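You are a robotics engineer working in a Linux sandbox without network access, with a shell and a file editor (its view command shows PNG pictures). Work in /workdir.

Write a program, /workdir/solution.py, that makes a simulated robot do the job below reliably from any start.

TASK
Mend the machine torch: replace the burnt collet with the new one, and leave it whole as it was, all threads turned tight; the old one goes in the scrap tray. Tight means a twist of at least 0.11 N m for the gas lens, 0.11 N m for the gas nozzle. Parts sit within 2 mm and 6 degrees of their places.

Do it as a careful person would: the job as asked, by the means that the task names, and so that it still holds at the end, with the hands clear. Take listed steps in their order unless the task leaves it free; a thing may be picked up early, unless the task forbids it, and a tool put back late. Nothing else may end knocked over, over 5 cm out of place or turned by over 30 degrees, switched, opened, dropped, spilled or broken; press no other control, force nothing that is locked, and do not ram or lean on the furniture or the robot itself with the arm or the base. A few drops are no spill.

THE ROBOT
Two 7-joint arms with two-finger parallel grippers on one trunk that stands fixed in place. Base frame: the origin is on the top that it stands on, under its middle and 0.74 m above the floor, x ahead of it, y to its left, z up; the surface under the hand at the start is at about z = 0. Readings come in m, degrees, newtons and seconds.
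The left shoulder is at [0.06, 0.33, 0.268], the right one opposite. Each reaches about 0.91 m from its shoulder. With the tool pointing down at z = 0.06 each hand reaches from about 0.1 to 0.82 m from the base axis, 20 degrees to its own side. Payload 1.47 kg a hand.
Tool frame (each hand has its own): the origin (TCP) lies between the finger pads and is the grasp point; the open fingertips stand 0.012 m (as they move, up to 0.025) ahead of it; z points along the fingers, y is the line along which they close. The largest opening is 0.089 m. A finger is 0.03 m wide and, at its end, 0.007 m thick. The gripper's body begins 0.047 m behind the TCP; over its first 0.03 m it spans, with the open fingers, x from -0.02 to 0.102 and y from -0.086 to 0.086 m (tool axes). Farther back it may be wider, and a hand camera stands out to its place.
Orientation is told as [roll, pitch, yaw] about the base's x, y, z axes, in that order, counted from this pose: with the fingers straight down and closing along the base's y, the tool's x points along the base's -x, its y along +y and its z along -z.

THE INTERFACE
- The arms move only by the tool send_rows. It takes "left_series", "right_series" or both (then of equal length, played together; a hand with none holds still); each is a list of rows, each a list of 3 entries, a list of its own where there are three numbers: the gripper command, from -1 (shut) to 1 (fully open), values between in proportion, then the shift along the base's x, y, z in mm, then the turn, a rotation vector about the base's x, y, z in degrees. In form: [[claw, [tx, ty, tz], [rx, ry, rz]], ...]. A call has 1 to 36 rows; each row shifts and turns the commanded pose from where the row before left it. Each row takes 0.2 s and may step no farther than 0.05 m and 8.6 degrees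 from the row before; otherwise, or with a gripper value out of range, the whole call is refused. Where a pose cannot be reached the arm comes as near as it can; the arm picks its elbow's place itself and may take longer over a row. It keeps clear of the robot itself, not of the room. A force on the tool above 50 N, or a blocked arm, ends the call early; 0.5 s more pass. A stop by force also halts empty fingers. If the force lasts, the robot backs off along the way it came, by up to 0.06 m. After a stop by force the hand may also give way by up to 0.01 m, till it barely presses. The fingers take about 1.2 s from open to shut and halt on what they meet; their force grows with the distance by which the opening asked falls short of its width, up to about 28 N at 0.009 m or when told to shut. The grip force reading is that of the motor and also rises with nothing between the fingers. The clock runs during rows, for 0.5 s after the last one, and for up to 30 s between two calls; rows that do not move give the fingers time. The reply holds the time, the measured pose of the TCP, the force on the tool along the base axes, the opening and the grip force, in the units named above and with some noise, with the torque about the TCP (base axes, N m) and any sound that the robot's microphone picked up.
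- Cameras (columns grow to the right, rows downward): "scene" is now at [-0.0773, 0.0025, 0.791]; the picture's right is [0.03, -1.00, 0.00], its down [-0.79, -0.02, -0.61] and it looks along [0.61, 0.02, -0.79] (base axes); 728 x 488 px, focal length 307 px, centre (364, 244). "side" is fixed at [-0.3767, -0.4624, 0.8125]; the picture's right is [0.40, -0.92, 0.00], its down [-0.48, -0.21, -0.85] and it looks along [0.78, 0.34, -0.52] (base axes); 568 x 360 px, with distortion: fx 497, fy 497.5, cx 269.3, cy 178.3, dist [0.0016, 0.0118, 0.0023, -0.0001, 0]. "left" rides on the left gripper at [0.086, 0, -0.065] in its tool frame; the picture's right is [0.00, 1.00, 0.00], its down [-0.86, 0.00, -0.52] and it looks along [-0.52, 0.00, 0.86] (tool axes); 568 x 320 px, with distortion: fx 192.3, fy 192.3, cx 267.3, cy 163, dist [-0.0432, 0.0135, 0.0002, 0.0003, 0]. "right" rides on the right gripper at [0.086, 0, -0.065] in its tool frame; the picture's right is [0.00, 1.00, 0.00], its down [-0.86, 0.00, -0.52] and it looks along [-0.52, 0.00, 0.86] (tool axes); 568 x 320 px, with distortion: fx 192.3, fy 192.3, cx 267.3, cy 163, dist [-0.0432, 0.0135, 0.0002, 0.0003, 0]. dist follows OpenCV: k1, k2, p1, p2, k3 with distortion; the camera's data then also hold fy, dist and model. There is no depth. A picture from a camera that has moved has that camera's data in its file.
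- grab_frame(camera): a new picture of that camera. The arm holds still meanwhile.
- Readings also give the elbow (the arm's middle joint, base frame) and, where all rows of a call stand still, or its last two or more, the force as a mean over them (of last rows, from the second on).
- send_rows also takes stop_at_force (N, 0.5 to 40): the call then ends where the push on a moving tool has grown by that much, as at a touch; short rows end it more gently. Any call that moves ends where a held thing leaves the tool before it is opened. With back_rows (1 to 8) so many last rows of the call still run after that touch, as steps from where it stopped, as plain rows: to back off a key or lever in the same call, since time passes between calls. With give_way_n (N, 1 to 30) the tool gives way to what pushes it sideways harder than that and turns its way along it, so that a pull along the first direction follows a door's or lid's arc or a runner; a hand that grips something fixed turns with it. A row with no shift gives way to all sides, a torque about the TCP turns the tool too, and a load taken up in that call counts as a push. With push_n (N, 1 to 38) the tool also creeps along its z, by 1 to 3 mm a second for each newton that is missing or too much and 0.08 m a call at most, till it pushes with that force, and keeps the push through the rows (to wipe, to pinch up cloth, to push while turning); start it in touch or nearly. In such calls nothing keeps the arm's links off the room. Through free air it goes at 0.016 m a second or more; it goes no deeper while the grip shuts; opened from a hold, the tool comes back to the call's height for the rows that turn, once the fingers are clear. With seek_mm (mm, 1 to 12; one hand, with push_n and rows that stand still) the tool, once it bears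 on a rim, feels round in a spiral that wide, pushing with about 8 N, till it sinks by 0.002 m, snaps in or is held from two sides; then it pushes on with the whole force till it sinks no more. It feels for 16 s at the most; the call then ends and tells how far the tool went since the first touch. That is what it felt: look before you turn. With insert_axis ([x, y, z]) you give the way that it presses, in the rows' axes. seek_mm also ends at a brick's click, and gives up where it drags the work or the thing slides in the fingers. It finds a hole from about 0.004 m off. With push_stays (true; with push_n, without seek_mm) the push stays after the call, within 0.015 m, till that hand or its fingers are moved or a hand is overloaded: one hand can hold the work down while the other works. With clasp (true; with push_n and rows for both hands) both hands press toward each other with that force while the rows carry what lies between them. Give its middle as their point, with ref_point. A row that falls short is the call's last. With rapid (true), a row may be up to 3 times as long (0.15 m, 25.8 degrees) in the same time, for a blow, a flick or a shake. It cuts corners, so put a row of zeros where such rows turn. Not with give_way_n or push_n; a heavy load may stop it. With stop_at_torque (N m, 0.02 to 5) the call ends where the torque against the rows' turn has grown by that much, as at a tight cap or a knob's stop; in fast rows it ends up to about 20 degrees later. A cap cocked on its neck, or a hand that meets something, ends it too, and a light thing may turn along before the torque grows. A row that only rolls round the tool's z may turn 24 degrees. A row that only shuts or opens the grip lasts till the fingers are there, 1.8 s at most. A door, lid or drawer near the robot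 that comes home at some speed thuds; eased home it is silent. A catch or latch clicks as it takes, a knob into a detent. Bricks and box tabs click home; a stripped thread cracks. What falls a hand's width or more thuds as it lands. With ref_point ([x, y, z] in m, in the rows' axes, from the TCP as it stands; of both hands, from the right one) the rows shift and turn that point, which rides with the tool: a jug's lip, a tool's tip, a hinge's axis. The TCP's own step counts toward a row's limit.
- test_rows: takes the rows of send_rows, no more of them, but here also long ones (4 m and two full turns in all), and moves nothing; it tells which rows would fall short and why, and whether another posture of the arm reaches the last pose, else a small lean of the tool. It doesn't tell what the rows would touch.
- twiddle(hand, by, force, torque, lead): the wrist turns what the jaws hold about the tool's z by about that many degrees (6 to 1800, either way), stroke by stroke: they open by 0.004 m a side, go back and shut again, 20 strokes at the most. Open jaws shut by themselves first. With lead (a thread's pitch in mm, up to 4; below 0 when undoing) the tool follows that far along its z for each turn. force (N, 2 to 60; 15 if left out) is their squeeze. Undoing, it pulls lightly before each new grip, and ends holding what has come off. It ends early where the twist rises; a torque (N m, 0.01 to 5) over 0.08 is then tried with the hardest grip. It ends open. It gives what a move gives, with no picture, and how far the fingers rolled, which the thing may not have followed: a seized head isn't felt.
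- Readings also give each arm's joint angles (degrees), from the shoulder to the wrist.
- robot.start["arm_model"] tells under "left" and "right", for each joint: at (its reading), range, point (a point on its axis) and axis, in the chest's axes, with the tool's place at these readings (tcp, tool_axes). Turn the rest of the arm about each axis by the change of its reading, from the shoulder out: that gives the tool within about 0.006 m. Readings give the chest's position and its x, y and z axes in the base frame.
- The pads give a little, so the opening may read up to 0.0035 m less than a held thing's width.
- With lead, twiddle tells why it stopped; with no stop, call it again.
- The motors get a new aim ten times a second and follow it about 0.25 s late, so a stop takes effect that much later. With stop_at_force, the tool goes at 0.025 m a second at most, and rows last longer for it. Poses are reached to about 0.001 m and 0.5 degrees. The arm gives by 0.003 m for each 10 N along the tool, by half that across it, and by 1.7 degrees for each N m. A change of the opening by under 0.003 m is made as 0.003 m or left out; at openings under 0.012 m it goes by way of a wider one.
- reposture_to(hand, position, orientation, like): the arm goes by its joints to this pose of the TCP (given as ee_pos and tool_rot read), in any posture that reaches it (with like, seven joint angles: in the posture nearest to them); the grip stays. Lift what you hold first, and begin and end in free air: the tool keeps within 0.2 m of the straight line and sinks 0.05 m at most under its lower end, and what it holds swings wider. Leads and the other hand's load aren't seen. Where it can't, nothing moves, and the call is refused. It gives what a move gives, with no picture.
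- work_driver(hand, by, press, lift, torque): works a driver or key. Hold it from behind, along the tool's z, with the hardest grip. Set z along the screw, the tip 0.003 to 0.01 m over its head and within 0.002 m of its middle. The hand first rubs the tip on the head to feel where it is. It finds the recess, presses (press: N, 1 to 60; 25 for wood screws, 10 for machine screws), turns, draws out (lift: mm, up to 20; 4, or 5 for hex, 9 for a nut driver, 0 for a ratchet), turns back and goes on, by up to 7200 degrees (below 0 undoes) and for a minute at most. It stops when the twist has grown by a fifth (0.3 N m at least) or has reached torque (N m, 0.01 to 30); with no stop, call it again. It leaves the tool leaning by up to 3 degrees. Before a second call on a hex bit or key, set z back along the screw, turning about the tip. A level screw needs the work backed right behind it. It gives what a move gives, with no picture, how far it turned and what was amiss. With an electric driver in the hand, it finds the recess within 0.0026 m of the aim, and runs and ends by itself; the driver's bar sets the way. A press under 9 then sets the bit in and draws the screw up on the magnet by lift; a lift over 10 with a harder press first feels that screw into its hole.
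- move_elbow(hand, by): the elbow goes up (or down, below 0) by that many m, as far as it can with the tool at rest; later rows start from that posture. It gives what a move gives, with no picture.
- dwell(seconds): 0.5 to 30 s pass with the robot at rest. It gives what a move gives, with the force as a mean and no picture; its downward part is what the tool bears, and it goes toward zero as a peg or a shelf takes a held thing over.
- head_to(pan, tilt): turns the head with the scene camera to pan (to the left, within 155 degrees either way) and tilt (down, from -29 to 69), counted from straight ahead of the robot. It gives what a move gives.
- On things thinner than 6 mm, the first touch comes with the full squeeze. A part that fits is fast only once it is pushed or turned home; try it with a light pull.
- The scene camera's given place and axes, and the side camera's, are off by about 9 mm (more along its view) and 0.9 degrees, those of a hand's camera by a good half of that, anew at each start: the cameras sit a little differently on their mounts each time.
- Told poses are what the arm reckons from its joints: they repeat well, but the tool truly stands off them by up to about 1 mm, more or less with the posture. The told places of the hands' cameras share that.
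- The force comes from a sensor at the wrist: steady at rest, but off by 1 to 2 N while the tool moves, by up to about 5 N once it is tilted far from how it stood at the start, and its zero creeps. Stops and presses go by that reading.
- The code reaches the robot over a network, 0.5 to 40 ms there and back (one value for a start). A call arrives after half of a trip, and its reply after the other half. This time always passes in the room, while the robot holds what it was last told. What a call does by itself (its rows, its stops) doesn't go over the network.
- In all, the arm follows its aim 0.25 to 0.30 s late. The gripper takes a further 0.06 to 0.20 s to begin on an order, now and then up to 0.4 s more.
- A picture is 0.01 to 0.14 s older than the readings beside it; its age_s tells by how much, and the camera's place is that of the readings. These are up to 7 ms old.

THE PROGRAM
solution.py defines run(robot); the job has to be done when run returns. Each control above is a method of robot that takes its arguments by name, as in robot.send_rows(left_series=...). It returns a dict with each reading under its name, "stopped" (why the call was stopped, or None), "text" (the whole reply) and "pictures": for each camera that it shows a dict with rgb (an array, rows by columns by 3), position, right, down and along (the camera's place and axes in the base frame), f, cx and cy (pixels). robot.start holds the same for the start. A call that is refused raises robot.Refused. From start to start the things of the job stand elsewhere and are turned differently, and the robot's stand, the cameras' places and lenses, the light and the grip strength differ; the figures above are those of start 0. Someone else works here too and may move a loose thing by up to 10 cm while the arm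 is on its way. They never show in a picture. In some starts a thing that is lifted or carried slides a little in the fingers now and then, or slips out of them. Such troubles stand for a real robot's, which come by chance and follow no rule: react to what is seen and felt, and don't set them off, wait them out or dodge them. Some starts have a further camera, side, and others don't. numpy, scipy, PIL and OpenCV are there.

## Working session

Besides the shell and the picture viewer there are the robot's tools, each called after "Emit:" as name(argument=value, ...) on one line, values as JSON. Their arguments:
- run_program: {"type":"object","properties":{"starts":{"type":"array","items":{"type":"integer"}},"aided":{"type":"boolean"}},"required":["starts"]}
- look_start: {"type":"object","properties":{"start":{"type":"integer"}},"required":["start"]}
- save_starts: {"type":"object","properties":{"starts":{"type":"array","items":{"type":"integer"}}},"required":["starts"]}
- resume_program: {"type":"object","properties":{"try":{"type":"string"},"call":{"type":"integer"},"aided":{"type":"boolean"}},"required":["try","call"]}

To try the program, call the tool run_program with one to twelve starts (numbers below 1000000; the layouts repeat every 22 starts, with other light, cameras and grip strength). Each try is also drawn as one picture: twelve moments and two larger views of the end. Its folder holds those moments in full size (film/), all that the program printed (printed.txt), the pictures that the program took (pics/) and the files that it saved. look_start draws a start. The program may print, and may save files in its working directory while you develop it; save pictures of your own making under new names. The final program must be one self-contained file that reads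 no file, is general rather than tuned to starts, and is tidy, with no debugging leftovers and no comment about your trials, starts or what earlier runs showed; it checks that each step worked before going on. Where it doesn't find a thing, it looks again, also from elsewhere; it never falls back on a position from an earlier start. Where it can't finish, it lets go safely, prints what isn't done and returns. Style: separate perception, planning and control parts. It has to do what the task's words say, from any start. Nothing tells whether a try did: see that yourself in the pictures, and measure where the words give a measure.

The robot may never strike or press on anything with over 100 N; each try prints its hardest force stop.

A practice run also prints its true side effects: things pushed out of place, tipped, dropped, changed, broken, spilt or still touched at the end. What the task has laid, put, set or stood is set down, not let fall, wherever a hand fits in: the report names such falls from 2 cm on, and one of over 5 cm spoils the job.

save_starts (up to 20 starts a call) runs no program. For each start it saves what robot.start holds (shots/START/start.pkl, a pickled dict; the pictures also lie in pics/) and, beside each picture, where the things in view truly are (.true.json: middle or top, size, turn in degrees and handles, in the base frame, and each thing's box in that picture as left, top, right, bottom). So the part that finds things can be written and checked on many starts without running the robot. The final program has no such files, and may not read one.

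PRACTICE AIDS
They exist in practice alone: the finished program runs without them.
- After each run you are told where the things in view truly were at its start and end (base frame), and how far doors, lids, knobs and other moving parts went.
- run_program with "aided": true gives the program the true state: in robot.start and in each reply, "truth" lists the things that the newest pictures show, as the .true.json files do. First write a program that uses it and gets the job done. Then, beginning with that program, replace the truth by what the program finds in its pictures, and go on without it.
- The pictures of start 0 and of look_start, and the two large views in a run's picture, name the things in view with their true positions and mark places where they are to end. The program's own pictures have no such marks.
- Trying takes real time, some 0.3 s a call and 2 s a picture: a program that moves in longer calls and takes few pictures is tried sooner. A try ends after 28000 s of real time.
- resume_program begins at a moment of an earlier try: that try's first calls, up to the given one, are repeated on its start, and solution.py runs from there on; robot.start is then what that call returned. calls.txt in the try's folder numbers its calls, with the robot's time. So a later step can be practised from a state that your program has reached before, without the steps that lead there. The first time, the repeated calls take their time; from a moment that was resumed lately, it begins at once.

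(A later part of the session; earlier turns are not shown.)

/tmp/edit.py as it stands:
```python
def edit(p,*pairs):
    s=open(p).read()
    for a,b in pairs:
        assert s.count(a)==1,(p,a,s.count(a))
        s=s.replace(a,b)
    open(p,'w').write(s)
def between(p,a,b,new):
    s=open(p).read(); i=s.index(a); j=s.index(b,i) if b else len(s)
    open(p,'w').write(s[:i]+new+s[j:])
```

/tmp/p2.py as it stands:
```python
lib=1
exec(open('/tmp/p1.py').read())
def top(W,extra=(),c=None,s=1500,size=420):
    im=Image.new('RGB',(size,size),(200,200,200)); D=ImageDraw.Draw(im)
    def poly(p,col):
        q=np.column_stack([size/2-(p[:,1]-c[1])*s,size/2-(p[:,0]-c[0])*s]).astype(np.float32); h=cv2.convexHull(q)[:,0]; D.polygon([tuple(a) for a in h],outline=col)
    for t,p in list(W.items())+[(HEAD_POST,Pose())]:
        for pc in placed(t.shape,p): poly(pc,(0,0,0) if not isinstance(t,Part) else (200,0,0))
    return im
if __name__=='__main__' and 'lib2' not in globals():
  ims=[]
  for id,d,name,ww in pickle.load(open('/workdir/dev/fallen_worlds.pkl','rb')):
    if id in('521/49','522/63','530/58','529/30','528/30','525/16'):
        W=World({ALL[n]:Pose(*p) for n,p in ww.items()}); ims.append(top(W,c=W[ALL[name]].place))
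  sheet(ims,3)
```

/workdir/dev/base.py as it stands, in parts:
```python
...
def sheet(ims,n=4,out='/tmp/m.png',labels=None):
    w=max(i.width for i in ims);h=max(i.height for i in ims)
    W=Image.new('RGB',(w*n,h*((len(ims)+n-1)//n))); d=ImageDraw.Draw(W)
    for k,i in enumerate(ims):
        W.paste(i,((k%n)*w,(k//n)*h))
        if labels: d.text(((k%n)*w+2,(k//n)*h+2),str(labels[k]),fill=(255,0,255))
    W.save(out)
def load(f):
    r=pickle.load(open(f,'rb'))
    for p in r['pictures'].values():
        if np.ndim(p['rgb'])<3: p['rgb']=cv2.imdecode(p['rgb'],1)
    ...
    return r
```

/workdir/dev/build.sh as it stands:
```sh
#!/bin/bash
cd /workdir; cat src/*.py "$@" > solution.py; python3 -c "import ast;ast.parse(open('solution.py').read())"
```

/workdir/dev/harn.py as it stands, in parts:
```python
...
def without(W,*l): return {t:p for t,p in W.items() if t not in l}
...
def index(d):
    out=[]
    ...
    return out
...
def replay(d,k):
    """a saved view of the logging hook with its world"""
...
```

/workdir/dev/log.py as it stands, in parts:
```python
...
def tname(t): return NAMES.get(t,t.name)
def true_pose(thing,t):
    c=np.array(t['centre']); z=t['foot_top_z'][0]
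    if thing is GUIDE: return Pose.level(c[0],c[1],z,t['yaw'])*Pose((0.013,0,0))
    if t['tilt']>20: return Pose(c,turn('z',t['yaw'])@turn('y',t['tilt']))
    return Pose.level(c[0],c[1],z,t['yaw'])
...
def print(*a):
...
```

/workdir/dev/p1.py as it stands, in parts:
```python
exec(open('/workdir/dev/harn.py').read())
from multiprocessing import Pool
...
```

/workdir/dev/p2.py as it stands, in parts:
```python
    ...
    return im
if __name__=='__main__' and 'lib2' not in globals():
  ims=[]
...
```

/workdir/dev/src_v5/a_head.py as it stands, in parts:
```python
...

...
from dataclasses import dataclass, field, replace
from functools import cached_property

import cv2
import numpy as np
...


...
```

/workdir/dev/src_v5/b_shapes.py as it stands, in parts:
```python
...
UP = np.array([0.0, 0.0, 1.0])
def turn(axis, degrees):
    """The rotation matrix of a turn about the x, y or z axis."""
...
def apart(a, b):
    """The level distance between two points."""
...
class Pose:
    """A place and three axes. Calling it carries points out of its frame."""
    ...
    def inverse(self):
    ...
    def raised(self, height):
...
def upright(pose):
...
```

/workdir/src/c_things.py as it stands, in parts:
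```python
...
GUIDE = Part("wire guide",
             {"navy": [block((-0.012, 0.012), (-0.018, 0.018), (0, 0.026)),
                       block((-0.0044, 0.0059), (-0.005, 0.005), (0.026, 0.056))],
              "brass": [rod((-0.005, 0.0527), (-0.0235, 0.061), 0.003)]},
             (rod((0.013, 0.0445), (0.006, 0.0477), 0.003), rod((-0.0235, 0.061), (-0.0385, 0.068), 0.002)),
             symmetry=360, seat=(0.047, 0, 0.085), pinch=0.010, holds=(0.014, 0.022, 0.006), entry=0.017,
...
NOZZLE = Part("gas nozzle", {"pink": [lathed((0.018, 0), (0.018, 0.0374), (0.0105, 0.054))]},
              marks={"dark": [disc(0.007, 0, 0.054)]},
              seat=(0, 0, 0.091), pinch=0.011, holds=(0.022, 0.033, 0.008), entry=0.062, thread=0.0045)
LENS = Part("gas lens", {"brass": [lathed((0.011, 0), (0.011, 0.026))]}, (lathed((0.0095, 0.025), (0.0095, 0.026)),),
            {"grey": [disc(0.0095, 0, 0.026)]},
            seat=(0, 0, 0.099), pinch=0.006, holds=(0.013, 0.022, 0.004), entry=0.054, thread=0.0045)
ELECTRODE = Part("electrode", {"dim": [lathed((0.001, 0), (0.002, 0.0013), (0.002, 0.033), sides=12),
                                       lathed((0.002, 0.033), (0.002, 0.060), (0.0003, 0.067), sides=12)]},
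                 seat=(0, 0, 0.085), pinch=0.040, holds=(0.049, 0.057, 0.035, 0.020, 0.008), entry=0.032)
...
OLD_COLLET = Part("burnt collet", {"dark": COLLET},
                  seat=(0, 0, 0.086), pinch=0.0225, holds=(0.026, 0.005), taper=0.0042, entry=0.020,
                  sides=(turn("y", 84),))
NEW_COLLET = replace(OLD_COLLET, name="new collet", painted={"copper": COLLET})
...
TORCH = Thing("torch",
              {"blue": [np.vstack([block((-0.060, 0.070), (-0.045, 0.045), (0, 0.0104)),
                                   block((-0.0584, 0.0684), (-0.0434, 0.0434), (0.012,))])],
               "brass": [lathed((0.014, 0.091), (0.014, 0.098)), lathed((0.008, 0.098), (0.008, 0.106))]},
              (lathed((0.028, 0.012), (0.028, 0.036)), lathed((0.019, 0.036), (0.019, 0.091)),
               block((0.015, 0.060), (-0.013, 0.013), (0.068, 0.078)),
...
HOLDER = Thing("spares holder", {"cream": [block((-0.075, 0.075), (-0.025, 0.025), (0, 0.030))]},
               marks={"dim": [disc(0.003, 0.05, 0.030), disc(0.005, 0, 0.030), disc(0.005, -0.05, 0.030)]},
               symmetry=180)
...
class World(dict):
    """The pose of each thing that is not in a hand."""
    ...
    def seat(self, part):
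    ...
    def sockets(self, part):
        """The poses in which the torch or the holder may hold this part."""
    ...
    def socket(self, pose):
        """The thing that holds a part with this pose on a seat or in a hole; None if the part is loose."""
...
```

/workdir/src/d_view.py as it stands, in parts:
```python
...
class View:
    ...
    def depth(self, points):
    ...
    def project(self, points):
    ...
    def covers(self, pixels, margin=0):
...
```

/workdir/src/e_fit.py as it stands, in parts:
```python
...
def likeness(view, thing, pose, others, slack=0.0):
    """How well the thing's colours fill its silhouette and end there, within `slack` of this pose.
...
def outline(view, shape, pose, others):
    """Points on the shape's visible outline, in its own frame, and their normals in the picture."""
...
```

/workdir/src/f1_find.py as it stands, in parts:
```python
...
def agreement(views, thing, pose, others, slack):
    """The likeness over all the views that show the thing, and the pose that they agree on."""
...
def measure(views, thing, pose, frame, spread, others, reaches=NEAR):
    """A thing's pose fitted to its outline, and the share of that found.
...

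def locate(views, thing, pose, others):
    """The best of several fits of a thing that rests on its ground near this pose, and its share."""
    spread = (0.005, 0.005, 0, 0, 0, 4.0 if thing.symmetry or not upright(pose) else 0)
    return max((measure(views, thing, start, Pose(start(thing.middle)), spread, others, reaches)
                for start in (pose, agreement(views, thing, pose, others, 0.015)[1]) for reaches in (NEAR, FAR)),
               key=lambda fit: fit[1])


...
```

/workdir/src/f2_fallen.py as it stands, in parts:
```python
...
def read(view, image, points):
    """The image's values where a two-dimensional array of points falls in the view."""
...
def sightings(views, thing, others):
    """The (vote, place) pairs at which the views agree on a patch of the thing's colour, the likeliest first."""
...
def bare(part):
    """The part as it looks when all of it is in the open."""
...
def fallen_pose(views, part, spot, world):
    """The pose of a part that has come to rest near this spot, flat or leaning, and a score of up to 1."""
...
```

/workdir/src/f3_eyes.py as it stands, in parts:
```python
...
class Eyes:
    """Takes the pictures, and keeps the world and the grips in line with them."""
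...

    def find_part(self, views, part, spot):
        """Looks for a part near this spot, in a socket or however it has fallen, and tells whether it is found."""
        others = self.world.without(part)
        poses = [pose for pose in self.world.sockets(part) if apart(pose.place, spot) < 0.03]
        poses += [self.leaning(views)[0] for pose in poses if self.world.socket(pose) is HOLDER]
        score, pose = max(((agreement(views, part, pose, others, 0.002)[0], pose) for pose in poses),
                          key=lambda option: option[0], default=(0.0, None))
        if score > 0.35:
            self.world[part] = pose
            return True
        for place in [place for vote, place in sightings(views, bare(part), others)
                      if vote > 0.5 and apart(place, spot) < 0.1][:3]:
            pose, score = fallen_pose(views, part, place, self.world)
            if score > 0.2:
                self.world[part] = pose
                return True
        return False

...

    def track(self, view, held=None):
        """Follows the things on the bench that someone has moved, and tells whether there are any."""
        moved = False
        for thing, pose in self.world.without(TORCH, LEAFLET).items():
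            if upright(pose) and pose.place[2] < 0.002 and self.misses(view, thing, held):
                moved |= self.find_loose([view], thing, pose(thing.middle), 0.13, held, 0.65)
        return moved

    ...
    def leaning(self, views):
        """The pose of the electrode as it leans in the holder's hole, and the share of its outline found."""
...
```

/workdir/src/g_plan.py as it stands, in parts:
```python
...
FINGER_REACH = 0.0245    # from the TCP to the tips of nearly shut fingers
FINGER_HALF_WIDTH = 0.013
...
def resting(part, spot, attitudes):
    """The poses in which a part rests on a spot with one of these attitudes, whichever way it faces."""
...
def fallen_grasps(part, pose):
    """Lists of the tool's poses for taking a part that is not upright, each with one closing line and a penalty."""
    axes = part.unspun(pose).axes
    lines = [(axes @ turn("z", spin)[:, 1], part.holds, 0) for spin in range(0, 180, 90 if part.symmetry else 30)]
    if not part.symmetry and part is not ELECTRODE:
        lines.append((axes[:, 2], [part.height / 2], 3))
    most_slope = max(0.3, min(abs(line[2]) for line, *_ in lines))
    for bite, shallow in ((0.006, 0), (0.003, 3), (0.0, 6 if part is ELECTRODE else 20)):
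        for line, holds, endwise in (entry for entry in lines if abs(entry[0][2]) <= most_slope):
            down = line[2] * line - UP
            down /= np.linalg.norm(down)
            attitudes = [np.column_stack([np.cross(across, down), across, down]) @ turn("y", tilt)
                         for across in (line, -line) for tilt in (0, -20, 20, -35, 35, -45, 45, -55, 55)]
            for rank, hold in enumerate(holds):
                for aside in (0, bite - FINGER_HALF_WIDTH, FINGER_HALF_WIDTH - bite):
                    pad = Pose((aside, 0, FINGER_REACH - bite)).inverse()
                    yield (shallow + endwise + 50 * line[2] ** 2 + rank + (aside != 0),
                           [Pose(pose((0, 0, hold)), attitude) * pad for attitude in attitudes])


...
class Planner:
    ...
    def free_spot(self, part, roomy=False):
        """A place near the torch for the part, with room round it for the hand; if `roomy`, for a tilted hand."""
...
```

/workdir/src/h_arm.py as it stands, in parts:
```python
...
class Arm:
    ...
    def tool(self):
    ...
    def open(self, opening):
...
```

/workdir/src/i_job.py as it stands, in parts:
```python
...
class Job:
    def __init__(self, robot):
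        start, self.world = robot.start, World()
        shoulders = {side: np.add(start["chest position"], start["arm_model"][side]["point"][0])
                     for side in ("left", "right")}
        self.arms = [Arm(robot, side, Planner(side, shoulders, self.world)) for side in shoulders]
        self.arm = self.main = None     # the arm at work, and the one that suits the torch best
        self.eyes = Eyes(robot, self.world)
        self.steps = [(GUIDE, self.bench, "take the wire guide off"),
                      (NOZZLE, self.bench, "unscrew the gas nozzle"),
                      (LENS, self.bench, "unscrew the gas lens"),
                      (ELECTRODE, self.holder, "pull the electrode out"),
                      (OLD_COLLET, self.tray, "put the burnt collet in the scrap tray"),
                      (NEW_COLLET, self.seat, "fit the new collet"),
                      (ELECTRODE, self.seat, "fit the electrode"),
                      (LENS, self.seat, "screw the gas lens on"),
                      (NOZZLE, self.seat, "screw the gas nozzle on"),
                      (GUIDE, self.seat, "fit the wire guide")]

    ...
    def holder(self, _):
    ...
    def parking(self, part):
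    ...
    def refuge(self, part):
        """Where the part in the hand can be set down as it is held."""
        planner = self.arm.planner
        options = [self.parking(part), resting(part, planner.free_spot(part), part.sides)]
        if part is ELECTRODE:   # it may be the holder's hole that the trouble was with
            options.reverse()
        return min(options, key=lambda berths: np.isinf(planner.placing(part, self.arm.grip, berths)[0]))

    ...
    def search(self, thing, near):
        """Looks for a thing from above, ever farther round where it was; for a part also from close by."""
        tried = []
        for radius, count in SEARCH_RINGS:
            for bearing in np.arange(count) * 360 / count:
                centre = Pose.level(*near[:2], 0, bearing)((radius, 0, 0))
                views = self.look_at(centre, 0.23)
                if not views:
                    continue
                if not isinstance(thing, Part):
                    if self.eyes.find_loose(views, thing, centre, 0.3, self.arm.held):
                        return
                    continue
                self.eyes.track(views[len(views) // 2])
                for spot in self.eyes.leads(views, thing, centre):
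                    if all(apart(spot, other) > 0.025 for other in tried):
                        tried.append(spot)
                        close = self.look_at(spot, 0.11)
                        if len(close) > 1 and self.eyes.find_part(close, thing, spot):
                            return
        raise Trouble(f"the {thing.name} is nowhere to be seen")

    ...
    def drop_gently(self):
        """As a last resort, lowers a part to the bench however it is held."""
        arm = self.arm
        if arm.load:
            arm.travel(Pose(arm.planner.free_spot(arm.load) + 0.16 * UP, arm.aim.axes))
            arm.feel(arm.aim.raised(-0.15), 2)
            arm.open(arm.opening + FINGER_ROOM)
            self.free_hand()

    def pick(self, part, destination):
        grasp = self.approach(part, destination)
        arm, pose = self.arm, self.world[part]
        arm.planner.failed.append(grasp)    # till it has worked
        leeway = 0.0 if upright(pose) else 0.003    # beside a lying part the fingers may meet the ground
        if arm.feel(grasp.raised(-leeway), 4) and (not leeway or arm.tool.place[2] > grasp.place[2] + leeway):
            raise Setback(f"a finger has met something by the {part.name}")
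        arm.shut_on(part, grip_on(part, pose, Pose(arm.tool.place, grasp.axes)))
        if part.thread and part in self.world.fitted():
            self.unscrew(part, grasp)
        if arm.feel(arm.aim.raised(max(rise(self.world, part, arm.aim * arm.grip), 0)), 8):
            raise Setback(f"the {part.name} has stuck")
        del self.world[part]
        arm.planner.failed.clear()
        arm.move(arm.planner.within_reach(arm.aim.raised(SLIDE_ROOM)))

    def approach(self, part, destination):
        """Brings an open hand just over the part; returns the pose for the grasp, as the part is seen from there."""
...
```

View /tmp/m.png

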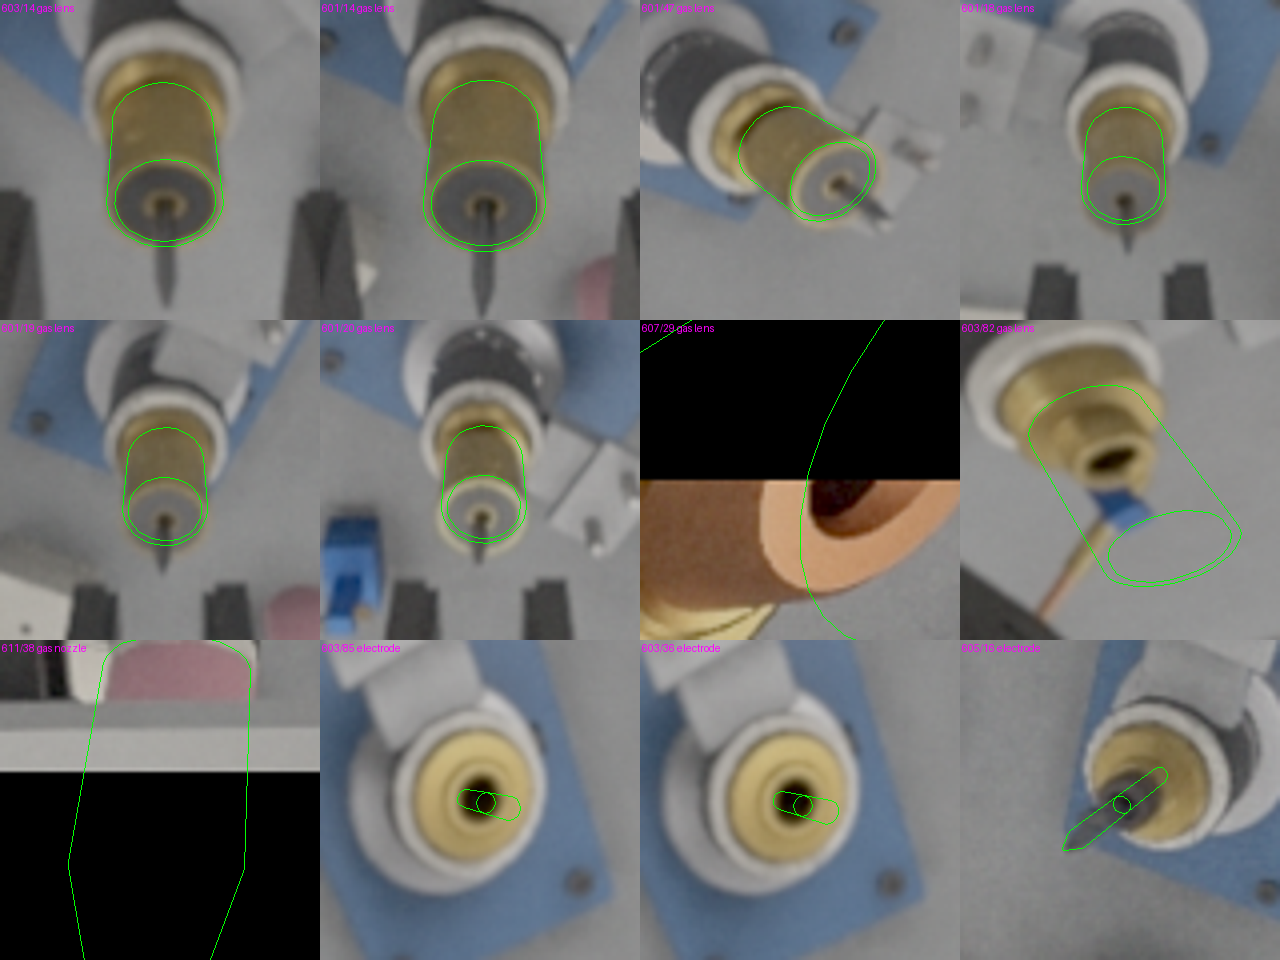

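```bash
cd /workdir; cat > dev/t5.py <<'EOF'
# likeness of parts on their seats: present vs absent
exec(open('/workdir/dev/harn.py').read())
from multiprocessing import Pool
PARTS=[GUIDE,NOZZLE,LENS,ELECTRODE,OLD_COLLET,NEW_COLLET]
def job(d):
    out=[]; T={}; prev=[]
    for k,side,tag,ld in index(d):
        v=replay(d,k); T.update(v.r['T'])
        if k<8 or side=='scene' or TORCH not in v.world or side not in v.r['mounts']: continue
        W=v.world; held={v.load:v.tool*v.grip} if v.load else {}
        p=W[TORCH].place+0.12*UP
        if not 0.08<v.depth(p)<0.24 or held or not v.covers(v.project(p)[0],40): continue
        fitted=W.fitted()
        for part in PARTS:
            if part is v.load or tname(part) not in T: continue
            t=T[tname(part)]; seat=W.seat(part)
            present=apart(t['centre'],_mid(part,seat))<0.004 and abs(t['foot_top_z'][0]-seat.place[2])<0.006
            top=[p for p in fitted if p is not part]
            if part is not GUIDE:
                rank={NOZZLE:3,LENS:2,ELECTRODE:1,OLD_COLLET:0,NEW_COLLET:0,GUIDE:4}
                if any(rank[p]>=rank[part] for p in top): continue
            pose=seat.raised(t['foot_top_z'][0]-seat.place[2]) if present else seat
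            s,w,_=likeness(v,part,pose,{**W.without(part),**held},0.005)
            s2,w2,_=likeness(v,part,pose,{**W.without(part),**held},0.002)
            sh=measure([v],part,pose,pose,(0.0007,0.0007,0.001,0,0,0),W.without(part))[1]
            out.append((d[-3:],k,tag,part.name,present,s,w,s2,w2,sh))
    return out
def _mid(thing,pose):
    c=np.vstack(thing.shape); return pose((c.min(0)+c.max(0))/2)
if __name__=='__main__':
    with Pool(2) as p: R=[r for rs in p.imap(job,sorted(glob.glob('/workdir/runs/02[78]_start*'))) for r in rs]
    pickle.dump(R,open('/tmp/t5.pkl','wb'))
    for part in PARTS:
        for present in (True,False):
            rs=[r for r in R if r[3]==part.name and r[4]==present]
            ok=[r for r in rs if r[6]>0.15]
            q=lambda rs,i: np.percentile([r[i] for r in rs],[0,5,50,95,100]).round(2) if rs else ''
            print(part.name,present,len(rs),len(ok),'score5',q(ok,5),'score2',q(ok,7),'share',q(rs,9))
            for r in sorted(rs,key=lambda r:r[9]*(1 if present else -1))[:4]: print('     ',r[:3],np.round(r[5:10],2))
EOF
time OMP_NUM_THREADS=1 python3 dev/t5.py
```

```text
wire guide True 36 36 score5 [0.65 0.67 0.8  0.86 0.86] score2 [0.65 0.67 0.8  0.84 0.85] share [0.55 0.56 0.8  0.89 0.9 ]
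      ('610', 45, 'put') [0.77 1.   0.77 1.   0.55]
      ('500', 8, 'approach') [0.74 1.   0.73 1.   0.56]
      ('509', 8, 'approach') [0.76 1.   0.76 1.   0.56]
      ('504', 111, 'put') [0.76 1.   0.76 1.   0.58]
wire guide False 453 434 score5 [-0.   -0.    0.    0.    0.13] score2 [-0.  -0.   0.   0.   0.1] share [0.   0.   0.   0.   0.11]
      ('501', 73, 'look_at') [0.04 1.   0.02 1.   0.11]
      ('606', 28, 'look_at') [0.13 1.   0.09 1.   0.11]
      ('501', 238, 'look_at') [0.06 1.   0.02 1.   0.09]
      ('501', 154, 'look_at') [0.05 1.   0.02 1.   0.09]
gas nozzle True 63 62 score5 [0.76 0.77 0.79 0.82 0.92] score2 [0.76 0.77 0.79 0.82 0.92] share [0.7  0.73 0.87 0.95 0.99]
      ('602', 11, 'look_at') [0.77 1.   0.77 1.   0.7 ]
      ('502', 113, 'look_at') [0.81 1.   0.78 1.   0.72]
      ('506', 14, 'look_at') [0.78 1.   0.78 1.   0.73]
      ('506', 11, 'look_at') [0.79 1.   0.77 1.   0.73]
gas nozzle False 390 390 score5 [-0.   -0.    0.    0.1   0.16] score2 [-0.   -0.    0.    0.05  0.15] share [0.   0.   0.   0.04 0.22]
      ('601', 53, 'look_at') [0.12 1.   0.07 1.   0.22]
      ('509', 53, 'put') [0.15 1.   0.15 1.   0.14]
      ('501', 34, 'look_at') [0.07 1.   0.06 1.   0.1 ]
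      ('509', 48, 'approach') [0.16 1.   0.14 1.   0.09]
gas lens True 80 30 score5 [0.3  0.38 0.55 0.73 0.74] score2 [0.4  0.43 0.54 0.68 0.73] share [0.   0.   0.66 0.75 0.87]
      ('505', 172, 'look_at') [-0.    0.03  0.    0.03  0.  ]
      ('505', 173, 'look_at') [-0.  0. -0.  0.  0.]
      ('505', 174, 'look_at') [-0.  0.  0.  0.  0.]
      ('505', 175, 'look_at') [ 0.  0. -0.  0.  0.]
gas lens False 316 253 score5 [0.01 0.13 0.21 0.27 0.34] score2 [0.01 0.06 0.2  0.27 0.29] share [0.   0.1  0.25 0.42 0.54]
      ('505', 82, 'look_at') [0.21 0.19 0.02 0.04 0.54]
      ('501', 162, 'look_at') [0.19 0.09 0.22 0.02 0.51]
      ('501', 81, 'look_at') [0.19 0.12 0.21 0.03 0.51]
      ('603', 71, 'look_at') [0.07 0.08 0.05 0.06 0.49]
electrode True 54 54 score5 [0.41 0.45 0.61 0.82 0.9 ] score2 [0.39 0.44 0.61 0.81 0.89] share [0.55 0.62 0.82 0.96 0.98]
      ('509', 58, 'put') [0.56 0.47 0.56 0.47 0.55]
      ('609', 17, 'approach') [0.46 0.46 0.45 0.46 0.59]
      ('510', 15, 'look_at') [0.45 0.41 0.45 0.41 0.61]
      ('600', 17, 'approach') [0.51 0.5  0.51 0.5  0.62]
electrode False 262 252 score5 [-0.    0.    0.23  0.43  0.54] score2 [-0.    0.    0.14  0.32  0.5 ] share [0.   0.   0.   0.32 0.92]
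      ('505', 44, 'look_at') [0.   0.   0.   0.   0.92]
      ('501', 174, 'look_at') [0.52 0.41 0.5  0.41 0.81]
      ('501', 90, 'look_at') [0.52 0.41 0.48 0.41 0.73]
      ('501', 258, 'look_at') [0.52 0.42 0.48 0.42 0.73]
burnt collet True 130 129 score5 [0.56 0.61 0.77 0.89 0.91] score2 [0.56 0.61 0.77 0.89 0.91] share [0.   0.73 0.94 1.   1.  ]
      ('501', 110, 'look_at') [0.01 0.   0.01 0.   0.  ]
      ('501', 258, 'look_at') [0.62 0.8  0.62 0.8  0.56]
      ('501', 174, 'look_at') [0.61 0.79 0.61 0.79 0.64]
      ('501', 229, 'look_at') [0.59 0.7  0.59 0.7  0.66]
burnt collet False 31 31 score5 [0.   0.05 0.08 0.25 0.25] score2 [0.   0.05 0.08 0.25 0.25] share [0.   0.   0.   0.29 0.35]
      ('506', 39, 'look_at') [0.21 0.62 0.21 0.62 0.35]
      ('506', 38, 'look_at') [0.15 0.62 0.15 0.62 0.32]
      ('603', 22, 'look_at') [0.22 0.67 0.22 0.67 0.26]
      ('603', 57, 'look_at') [0.25 0.73 0.25 0.73 0.24]
new collet True 101 98 score5 [0.42 0.53 0.88 0.92 0.93] score2 [0.4  0.51 0.87 0.92 0.93] share [0.42 0.53 0.86 0.99 1.  ]
      ('505', 68, 'look_at') [0.85 0.61 0.6  0.61 0.42]
      ('506', 58, 'look_at') [0.44 0.59 0.44 0.59 0.46]
      ('600', 31, 'look_at') [0.84 0.6  0.84 0.6  0.49]
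      ('502', 49, 'look_at') [0.42 0.63 0.4  0.63 0.5 ]
new collet False 31 31 score5 [-0.    0.    0.03  0.07  0.12] score2 [0.   0.   0.03 0.07 0.12] share [0. 0. 0. 0. 0.]
      ('504', 30, 'look_at') [0.07 0.56 0.07 0.56 0.  ]
      ('505', 23, 'look_at') [-0.    0.55  0.    0.55  0.  ]
      ('505', 31, 'look_at') [0.   0.75 0.   0.75 0.  ]
      ('505', 32, 'look_at') [0.   0.76 0.   0.76 0.  ]
real	1m0.637s
user	1m38.134s
sys	0m3.067s
```

```bash
cd /workdir; cat > /tmp/e2.py <<'EOF'
exec(open('/workdir/dev/edit.py').read())
edit('/workdir/src/f1_find.py',
("""def locate(views, thing, pose, others):""",'''def outlined(views, thing, pose, others):
    """The share of its outline that the views show of a thing with this pose."""
    return measure(views, thing, pose, pose, (0.0005, 0.0005, 0.0005, 0, 0, 0), others)[1]


def absent(view, thing, pose, others):
    """Whether the view shows this place with neither the thing's colours nor its outline."""
    score, weight, _ = likeness(view, thing, pose, others, 0.005)
    return weight > 0.15 and score < 0.35 and outlined([view], thing, pose, others) < 0.55


def locate(views, thing, pose, others):'''))
between('/workdir/src/f3_eyes.py','    def find_part(','    def track(','''    def sighted(self, views, part, spot):
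        """Yields the poses in which the part is seen near this spot, in a socket or however it has fallen."""
        others = self.world.without(part)
        poses = [pose for pose in self.world.sockets(part) if apart(pose.place, spot) < 0.03]
        poses += [self.leaning(views)[0] for pose in poses if self.world.socket(pose) is HOLDER]
        score, pose = max(((agreement(views, part, pose, others, 0.002)[0] + outlined(views, part, pose, others), pose)
                           for pose in poses), key=lambda option: option[0], default=(0.0, None))
        if score > 0.8 and not any(absent(view, part, pose, others) for view in views):
            yield pose
        for place in [place for vote, place in sightings(views, bare(part), others)
                      if vote > 0.5 and apart(place, spot) < 0.1][:3]:
            pose, score = fallen_pose(views, part, place, self.world)
            if score > 0.2 and (part is ELECTRODE or outlined(views, part, pose, others) > 0.33):
                yield pose

    def find_part(self, views, part, spot, phantoms):
        """Looks for a part near this spot, but not where it has twice failed to be; tells whether it is found."""
        for pose in self.sighted(views, part, spot):
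            if sum(np.linalg.norm(pose(part.middle) - place) < 0.01 for place in phantoms) < 2:
                self.world[part] = pose
                return True
        return False

    def misses(self, view, thing, held=None):
        """Whether the view shows the thing's place without the thing."""
        others, pose = {**self.world.without(thing), **(held or {})}, self.world[thing]
        return absent(view, thing if upright(pose) else bare(thing), pose, others)

''')
EOF
python3 /tmp/e2.py
cat > dev/t6.py <<'EOF'
# socket hypotheses on groups of close views
exec(open('/workdir/dev/harn.py').read())
from multiprocessing import Pool
PARTS=[GUIDE,NOZZLE,LENS,ELECTRODE,OLD_COLLET,NEW_COLLET]
def _mid(thing,pose):
    c=np.vstack(thing.shape); return pose((c.min(0)+c.max(0))/2)
def job(d):
    out=[]; group=[]; seen=set()
    for k,side,tag,ld in index(d):
        if tag!='look_at' or ld: group=[]; continue
        v=replay(d,k); W=v.world; p=W[TORCH].place+0.12*UP
        if not 0.08<v.depth(p)<0.24 or not v.covers(v.project(p)[0],80): group=[]; continue
        group.append(v)
        if len(group)<3: continue
        vs,group=group,[]; T={}
        for v in vs: T.update(v.r['T'])
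        key=tuple(np.round(vs[0].tool.place,3))
        if key in seen: continue
        seen.add(key)
        fitted=W.fitted()
        for part in PARTS:
            t=T.get(tname(part)); seat=W.seat(part)
            present=bool(t) and apart(t['centre'],_mid(part,seat))<0.005 and abs(t['foot_top_z'][0]-seat.place[2])<0.008
            rank={NOZZLE:3,LENS:2,ELECTRODE:1,OLD_COLLET:0,NEW_COLLET:0,GUIDE:4}
            if part is not GUIDE and any(rank[p]>=rank[part] for p in fitted if p is not part): continue
            others=W.without(part)
            res=[(agreement(vs,part,pose,others,0.002)[0],outlined(vs,part,pose,others),any(absent(v,part,pose,others) for v in vs),round(1000*(pose.place[2]-seat.place[2]),1)) for pose in W.sockets(part) if W.socket(pose) is TORCH]
            best=max(res,key=lambda r:r[0]+r[1])
            out.append((d[-12:],k,part.name,present,*best,t and round(1000*(t['foot_top_z'][0]-seat.place[2]),1)))
    return out
if __name__=='__main__':
    with Pool(2) as p: R=[r for rs in p.imap(job,sorted(glob.glob('/workdir/runs/02[3-8]_start*'))) for r in rs]
    for part in PARTS:
        for present in (True,False):
            rs=[r for r in R if r[2]==part.name and r[3]==present]
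            print(part.name,present,len(rs),'accepted',sum(r[4]+r[5]>0.8 and not r[6] for r in rs))
            for r in sorted(rs,key=lambda r:(r[4]+r[5])*(1 if present else -1))[:5]: print('     ',r[:2],np.round(r[4:6],2),r[6:])
EOF
time OMP_NUM_THREADS=1 python3 dev/t6.py
```

```text
wire guide True 1 accepted 1
      ('026_start503', 74) [0.69 0.56] (False, np.float64(0.0), np.float64(0.0))
wire guide False 29 accepted 0
      ('026_start506', 18) [0. 0.] (True, np.float64(0.0), np.float64(-85.0))
      ('027_start509', 65) [0. 0.] (True, np.float64(0.0), np.float64(-85.0))
      ('028_start606', 20) [0. 0.] (True, np.float64(0.0), np.float64(-85.0))
      ('027_start504', 49) [0. 0.] (True, np.float64(0.0), np.float64(-85.0))
      ('027_start506', 58) [0. 0.] (True, np.float64(0.0), np.float64(-85.0))
gas nozzle True 5 accepted 5
      ('027_start505', 174) [0.76 0.69] (False, np.float64(0.0), np.float64(4.0))
      ('027_start506', 13) [0.81 0.69] (False, np.float64(0.0), np.float64(0.0))
      ('026_start503', 74) [0.83 0.7 ] (False, np.float64(4.5), np.float64(0.0))
      ('027_start502', 114) [0.77 0.83] (False, np.float64(0.0), np.float64(0.0))
      ('027_start505', 177) [0.78 0.87] (False, np.float64(4.5), np.float64(4.0))
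gas nozzle False 25 accepted 0
      ('026_start506', 18) [0.03 0.03] (True, np.float64(0.0), np.float64(-91.0))
      ('027_start506', 40) [0.03 0.  ] (True, np.float64(4.5), np.float64(-91.0))
      ('028_start601', 20) [0.01 0.02] (True, np.float64(0.0), np.float64(-91.0))
      ('027_start510', 65) [0.01 0.02] (True, np.float64(4.5), np.float64(-91.0))
      ('027_start502', 46) [0.03 0.  ] (True, np.float64(4.5), np.float64(-91.0))
gas lens True 5 accepted 2
      ('027_start505', 174) [0. 0.] (False, np.float64(0.0), np.float64(-0.0))
      ('027_start505', 177) [0. 0.] (False, np.float64(4.5), np.float64(-0.0))
      ('028_start601', 20) [0.24 0.56] (False, np.float64(4.5), np.float64(5.0))
      ('028_start606', 20) [0.28 0.63] (False, np.float64(4.5), np.float64(5.0))
      ('028_start606', 17) [0.57 0.64] (False, np.float64(4.5), np.float64(5.0))
gas lens False 22 accepted 0
      ('027_start507', 40) [0.15 0.31] (True, np.float64(0.0), np.float64(-99.0))
      ('027_start510', 62) [0.13 0.33] (True, np.float64(0.0), np.float64(-99.0))
      ('027_start507', 82) [0.14 0.32] (True, np.float64(0.0), np.float64(-99.0))
      ('027_start507', 54) [0.15 0.31] (True, np.float64(0.0), np.float64(-99.0))
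      ('027_start507', 33) [0.15 0.3 ] (True, np.float64(0.0), np.float64(-99.0))
electrode True 3 accepted 3
      ('026_start506', 18) [0.46 0.69] (False, np.float64(0.0), np.float64(-0.0))
      ('027_start500', 20) [0.49 0.77] (False, np.float64(0.0), np.float64(0.0))
      ('027_start509', 65) [0.71 0.84] (False, np.float64(0.0), np.float64(0.0))
electrode False 19 accepted 0
      ('027_start501', 247) [0.17 0.28] (True, np.float64(0.0), np.float64(-81.0))
      ('027_start501', 38) [0.18 0.25] (True, np.float64(0.0), np.float64(-81.0))
      ('027_start510', 65) [0.22 0.21] (True, np.float64(0.0), np.float64(-79.0))
      ('027_start507', 61) [0.18 0.22] (True, np.float64(0.0), np.float64(-73.0))
      ('027_start501', 85) [0.17 0.22] (True, np.float64(0.0), np.float64(-81.0))
burnt collet True 12 accepted 12
      ('027_start510', 62) [0.72 0.57] (False, np.float64(0.0), np.float64(0.0))
      ('027_start507', 82) [0.74 0.65] (False, np.float64(0.0), np.float64(-0.0))
      ('027_start507', 40) [0.75 0.69] (False, np.float64(0.0), np.float64(-0.0))
      ('027_start507', 47) [0.74 0.7 ] (False, np.float64(0.0), np.float64(-0.0))
      ('027_start507', 33) [0.75 0.71] (False, np.float64(0.0), np.float64(-0.0))
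burnt collet False 1 accepted 0
      ('027_start506', 40) [0.17 0.32] (True, np.float64(0.0), np.float64(-82.0))
new collet True 6 accepted 6
      ('027_start506', 58) [0.69 0.54] (False, np.float64(0.0), np.float64(0.0))
      ('027_start502', 49) [0.68 0.65] (False, np.float64(0.0), np.float64(0.0))
      ('028_start600', 35) [0.73 0.62] (False, np.float64(0.0), np.float64(-0.0))
      ('027_start504', 49) [0.67 0.69] (False, np.float64(0.0), np.float64(0.0))
      ('027_start505', 49) [0.72 0.65] (False, np.float64(0.0), np.float64(0.0))
new collet False 1 accepted 0
      ('027_start506', 40) [0.08 0.09] (True, np.float64(0.0), np.float64(-60.0))
real	0m24.857s
user	0m39.316s
sys	0m1.691s
```

```bash
cd /workdir; cat > /tmp/e3.py <<'EOF'
exec(open('/workdir/dev/edit.py').read())
edit('/workdir/src/f3_eyes.py',("if score > 0.8 and","if score > 0.68 and"),
('''but not where it has twice failed to be; tells whether it is found."""''','''but not where it keeps failing to be; tells whether it is found."""'''),
("for place in phantoms) < 2:","for place in phantoms) < 3:"))
edit('/workdir/src/i_job.py',
("""        self.eyes = Eyes(robot, self.world)
""","""        self.eyes = Eyes(robot, self.world)
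        self.phantoms = []      # where the part being moved has been reached for in vain
"""),
("self.eyes.find_part(close, thing, spot):","self.eyes.find_part(close, thing, spot, self.phantoms):"),
("""        grasp = self.approach(part, destination)
""","""        self.phantoms.append(self.world[part](part.middle))
        grasp = self.approach(part, destination)
"""),
("""        if part.thread and part in self.world.fitted():
""","""        self.phantoms.clear()
        if part.thread and part in self.world.fitted():
"""),
("""        options = [self.parking(part), resting(part, planner.free_spot(part), part.sides)]
        if part is ELECTRODE:   # it may be the holder's hole that the trouble was with
            options.reverse()
""","""        options = [resting(part, planner.free_spot(part, roomy), attitudes)
                   for attitudes in ([np.eye(3)], part.sides) for roomy in (True, False)]
        if part is ELECTRODE:   # it can't stand, and it may be the holder's hole that the trouble was with
            options = [*options[2:], self.holder(part)]
"""),
("arm.planner.free_spot(arm.load) + 0.16","arm.planner.free_spot(arm.load, roomy=True) + 0.16"))
edit('/workdir/src/g_plan.py',
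("""            attitudes = [np.column_stack([np.cross(across, down), across, down]) @ turn("y", tilt)
                         for across in (line, -line) for tilt in (0, -20, 20, -35, 35, -45, 45, -55, 55)]
            for rank, hold in enumerate(holds):
                for aside in (0, bite - FINGER_HALF_WIDTH, FINGER_HALF_WIDTH - bite):
                    pad = Pose((aside, 0, FINGER_REACH - bite)).inverse()
                    yield (shallow + endwise + 50 * line[2] ** 2 + rank + (aside != 0),
                           [Pose(pose((0, 0, hold)), attitude) * pad for attitude in attitudes])
""","""            for (tilts, blunt), (rank, hold) in product(leans, enumerate(holds)):
                attitudes = [np.column_stack([np.cross(across, down), across, down]) @ turn("y", tilt)
                             for across in (line, -line) for tilt in tilts]
                for aside in (0, bite - FINGER_HALF_WIDTH, FINGER_HALF_WIDTH - bite):
                    pad = Pose((aside, 0, FINGER_REACH - bite)).inverse()
                    yield (shallow + endwise + blunt + 50 * line[2] ** 2 + rank + (aside != 0),
                           [Pose(pose((0, 0, hold)), attitude) * pad for attitude in attitudes])
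"""),
("""    for bite, shallow in (""","""    # Square-ended fingers tend to ride over the electrode, where their corners get hold of it.
    leans = (((0,), 15 * (part is ELECTRODE)), ((-20, 20, -35, 35, -45, 45, -55, 55), 0))
    for bite, shallow in ("""))
edit('/workdir/src/a_head.py',("from functools import cached_property\n","from functools import cached_property\nfrom itertools import product\n"))
EOF
python3 /tmp/e3.py; rm dev/random_falls.pkl; (time OMP_NUM_THREADS=1 python3 dev/p4.py > /tmp/p4.txt) 2>&1 | tail -4; grep -c . /tmp/p4.txt; grep NONE /tmp/p4.txt
```

```text
Still running in the background as job /tmp/bash_jobs.1000/52b3b77206f1 (pid 10341).
```

```bash
cat /tmp/bash_jobs.1000/52b3b77206f1/stdout; cd /workdir; awk '{print $NF}' /tmp/p4.txt | tr -d s | sort -n | tail -5;  grep -v "dest" /tmp/p4.txt | grep -v NONE
```

```text
real	13m28.646s
user	26m15.066s
sys	0m0.237s
252
9 0/7 gas lens [0.1918 0.0113 0.026 ] lean 180 in None | r stop cost 2 tilt 0>0 open 42 tips 7.0 NONE 47.4s
23 1/9 wire guide [ 0.7235 -0.0812  0.018 ] lean 90 in None NONE 24.7s
40 3/3 electrode [ 0.7267 -0.0193  0.002 ] lean 90 in None NONE 18.5s
87 7/3 electrode [ 0.5068 -0.099   0.002 ] lean 90 in None NONE 15.1s
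93 7/7 gas lens [ 0.628  -0.0877  0.023 ] lean 90 in torch NONE 19.0s
95 7/9 wire guide [ 0.6401 -0.1261  0.018 ] lean 90 in None NONE 19.6s
108 9/0 wire guide [ 0.4722 -0.3477  0.    ] lean 0 in None NONE 2.1s
109 9/1 gas nozzle [ 0.3659 -0.3636  0.012 ] lean 0 in torch NONE 1.7s
114 9/5 new collet [ 0.346  -0.3639  0.0162] lean 84 in torch NONE 15.9s
143 11/9 wire guide [0.6548 0.0392 0.013 ] lean 69 in None NONE 21.3s
150 12/5 new collet [ 0.6097 -0.0446  0.0162] lean 84 in torch NONE 16.7s
160 13/3 electrode [ 0.5364 -0.0079  0.002 ] lean 90 in None NONE 27.3s
162 13/5 new collet [ 0.5955 -0.0591  0.0162] lean 84 in torch NONE 14.7s
164 13/6 electrode [0.5336 0.0318 0.002 ] lean 90 in None NONE 27.9s
168 14/0 wire guide [ 0.0788 -0.1645  0.    ] lean 0 in None NONE 1.5s
183 16/3 electrode [ 0.7317 -0.0149  0.002 ] lean 90 in None NONE 18.6s
184 16/3 electrode [0.696 0.038 0.002] lean 90 in None NONE 21.1s
226 19/8 gas nozzle [ 0.1754 -0.1046  0.    ] lean 0 in None NONE 1.4s
248 21/6 electrode [ 0.434  -0.0637  0.002 ] lean 90 in None NONE 28.2s
28.2
36.8
38.9
41.4
47.4
```

```bash
cd /workdir; cat > dev/p5.py <<'EOF'
lib2=1
exec(open('/workdir/dev/p2.py').read())
C=pickle.load(open('/workdir/dev/random_falls.pkl','rb'))
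BAD=[9,23,40,87,93,95,108,109,114,143,150,160,162,164,168,183,184,226,248]
def world(i): 
    W=World({ALL[n]:Pose(*p) for n,p in C[i][3].items()}); return W,ALL[C[i][2]]
if __name__=='__main__' and 'lib5' not in globals():
    ims=[]
    for i in BAD:
        W,part=world(i); ims.append(top(W,c=W[part](part.middle),s=1200,size=300))
    sheet(ims,5,labels=[f'{i} {C[i][2]}' for i in BAD])
EOF
python3 dev/p5.py
```

```text
(no output)
```

View /tmp/m.png

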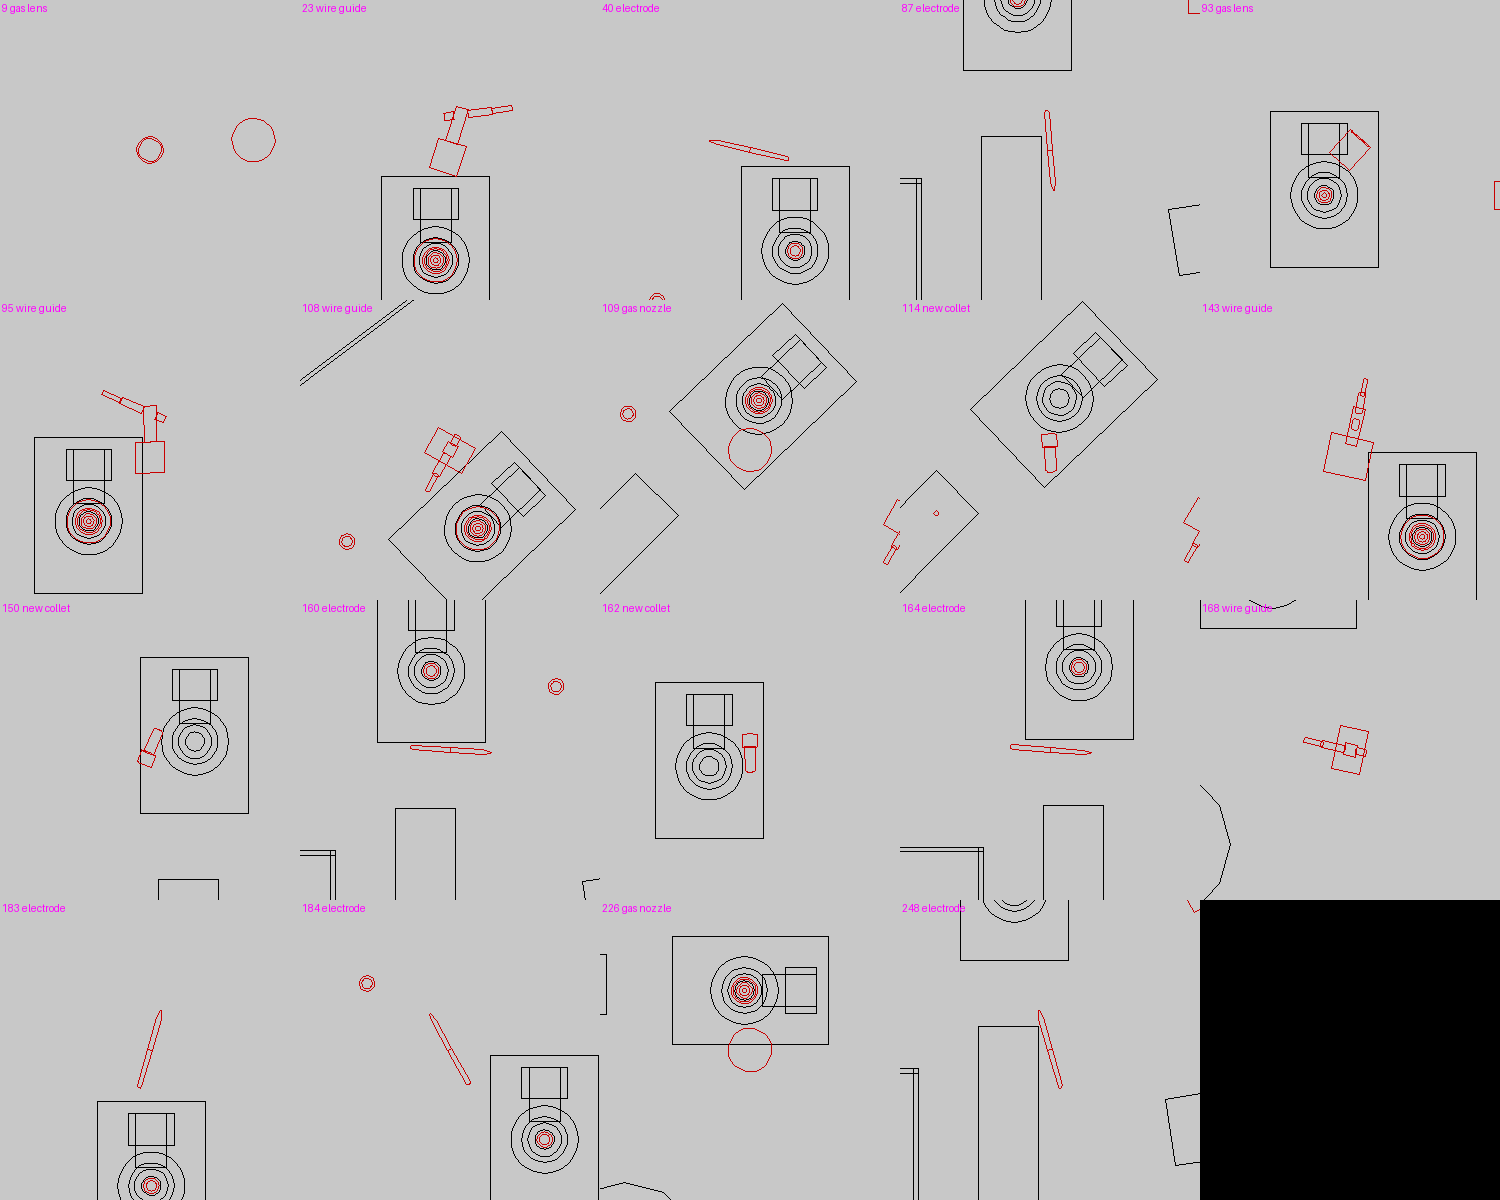

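```bash
cd /workdir; cp -r src dev/src_v6; dev/build.sh dev/log.py
```

```text
(no output)
```

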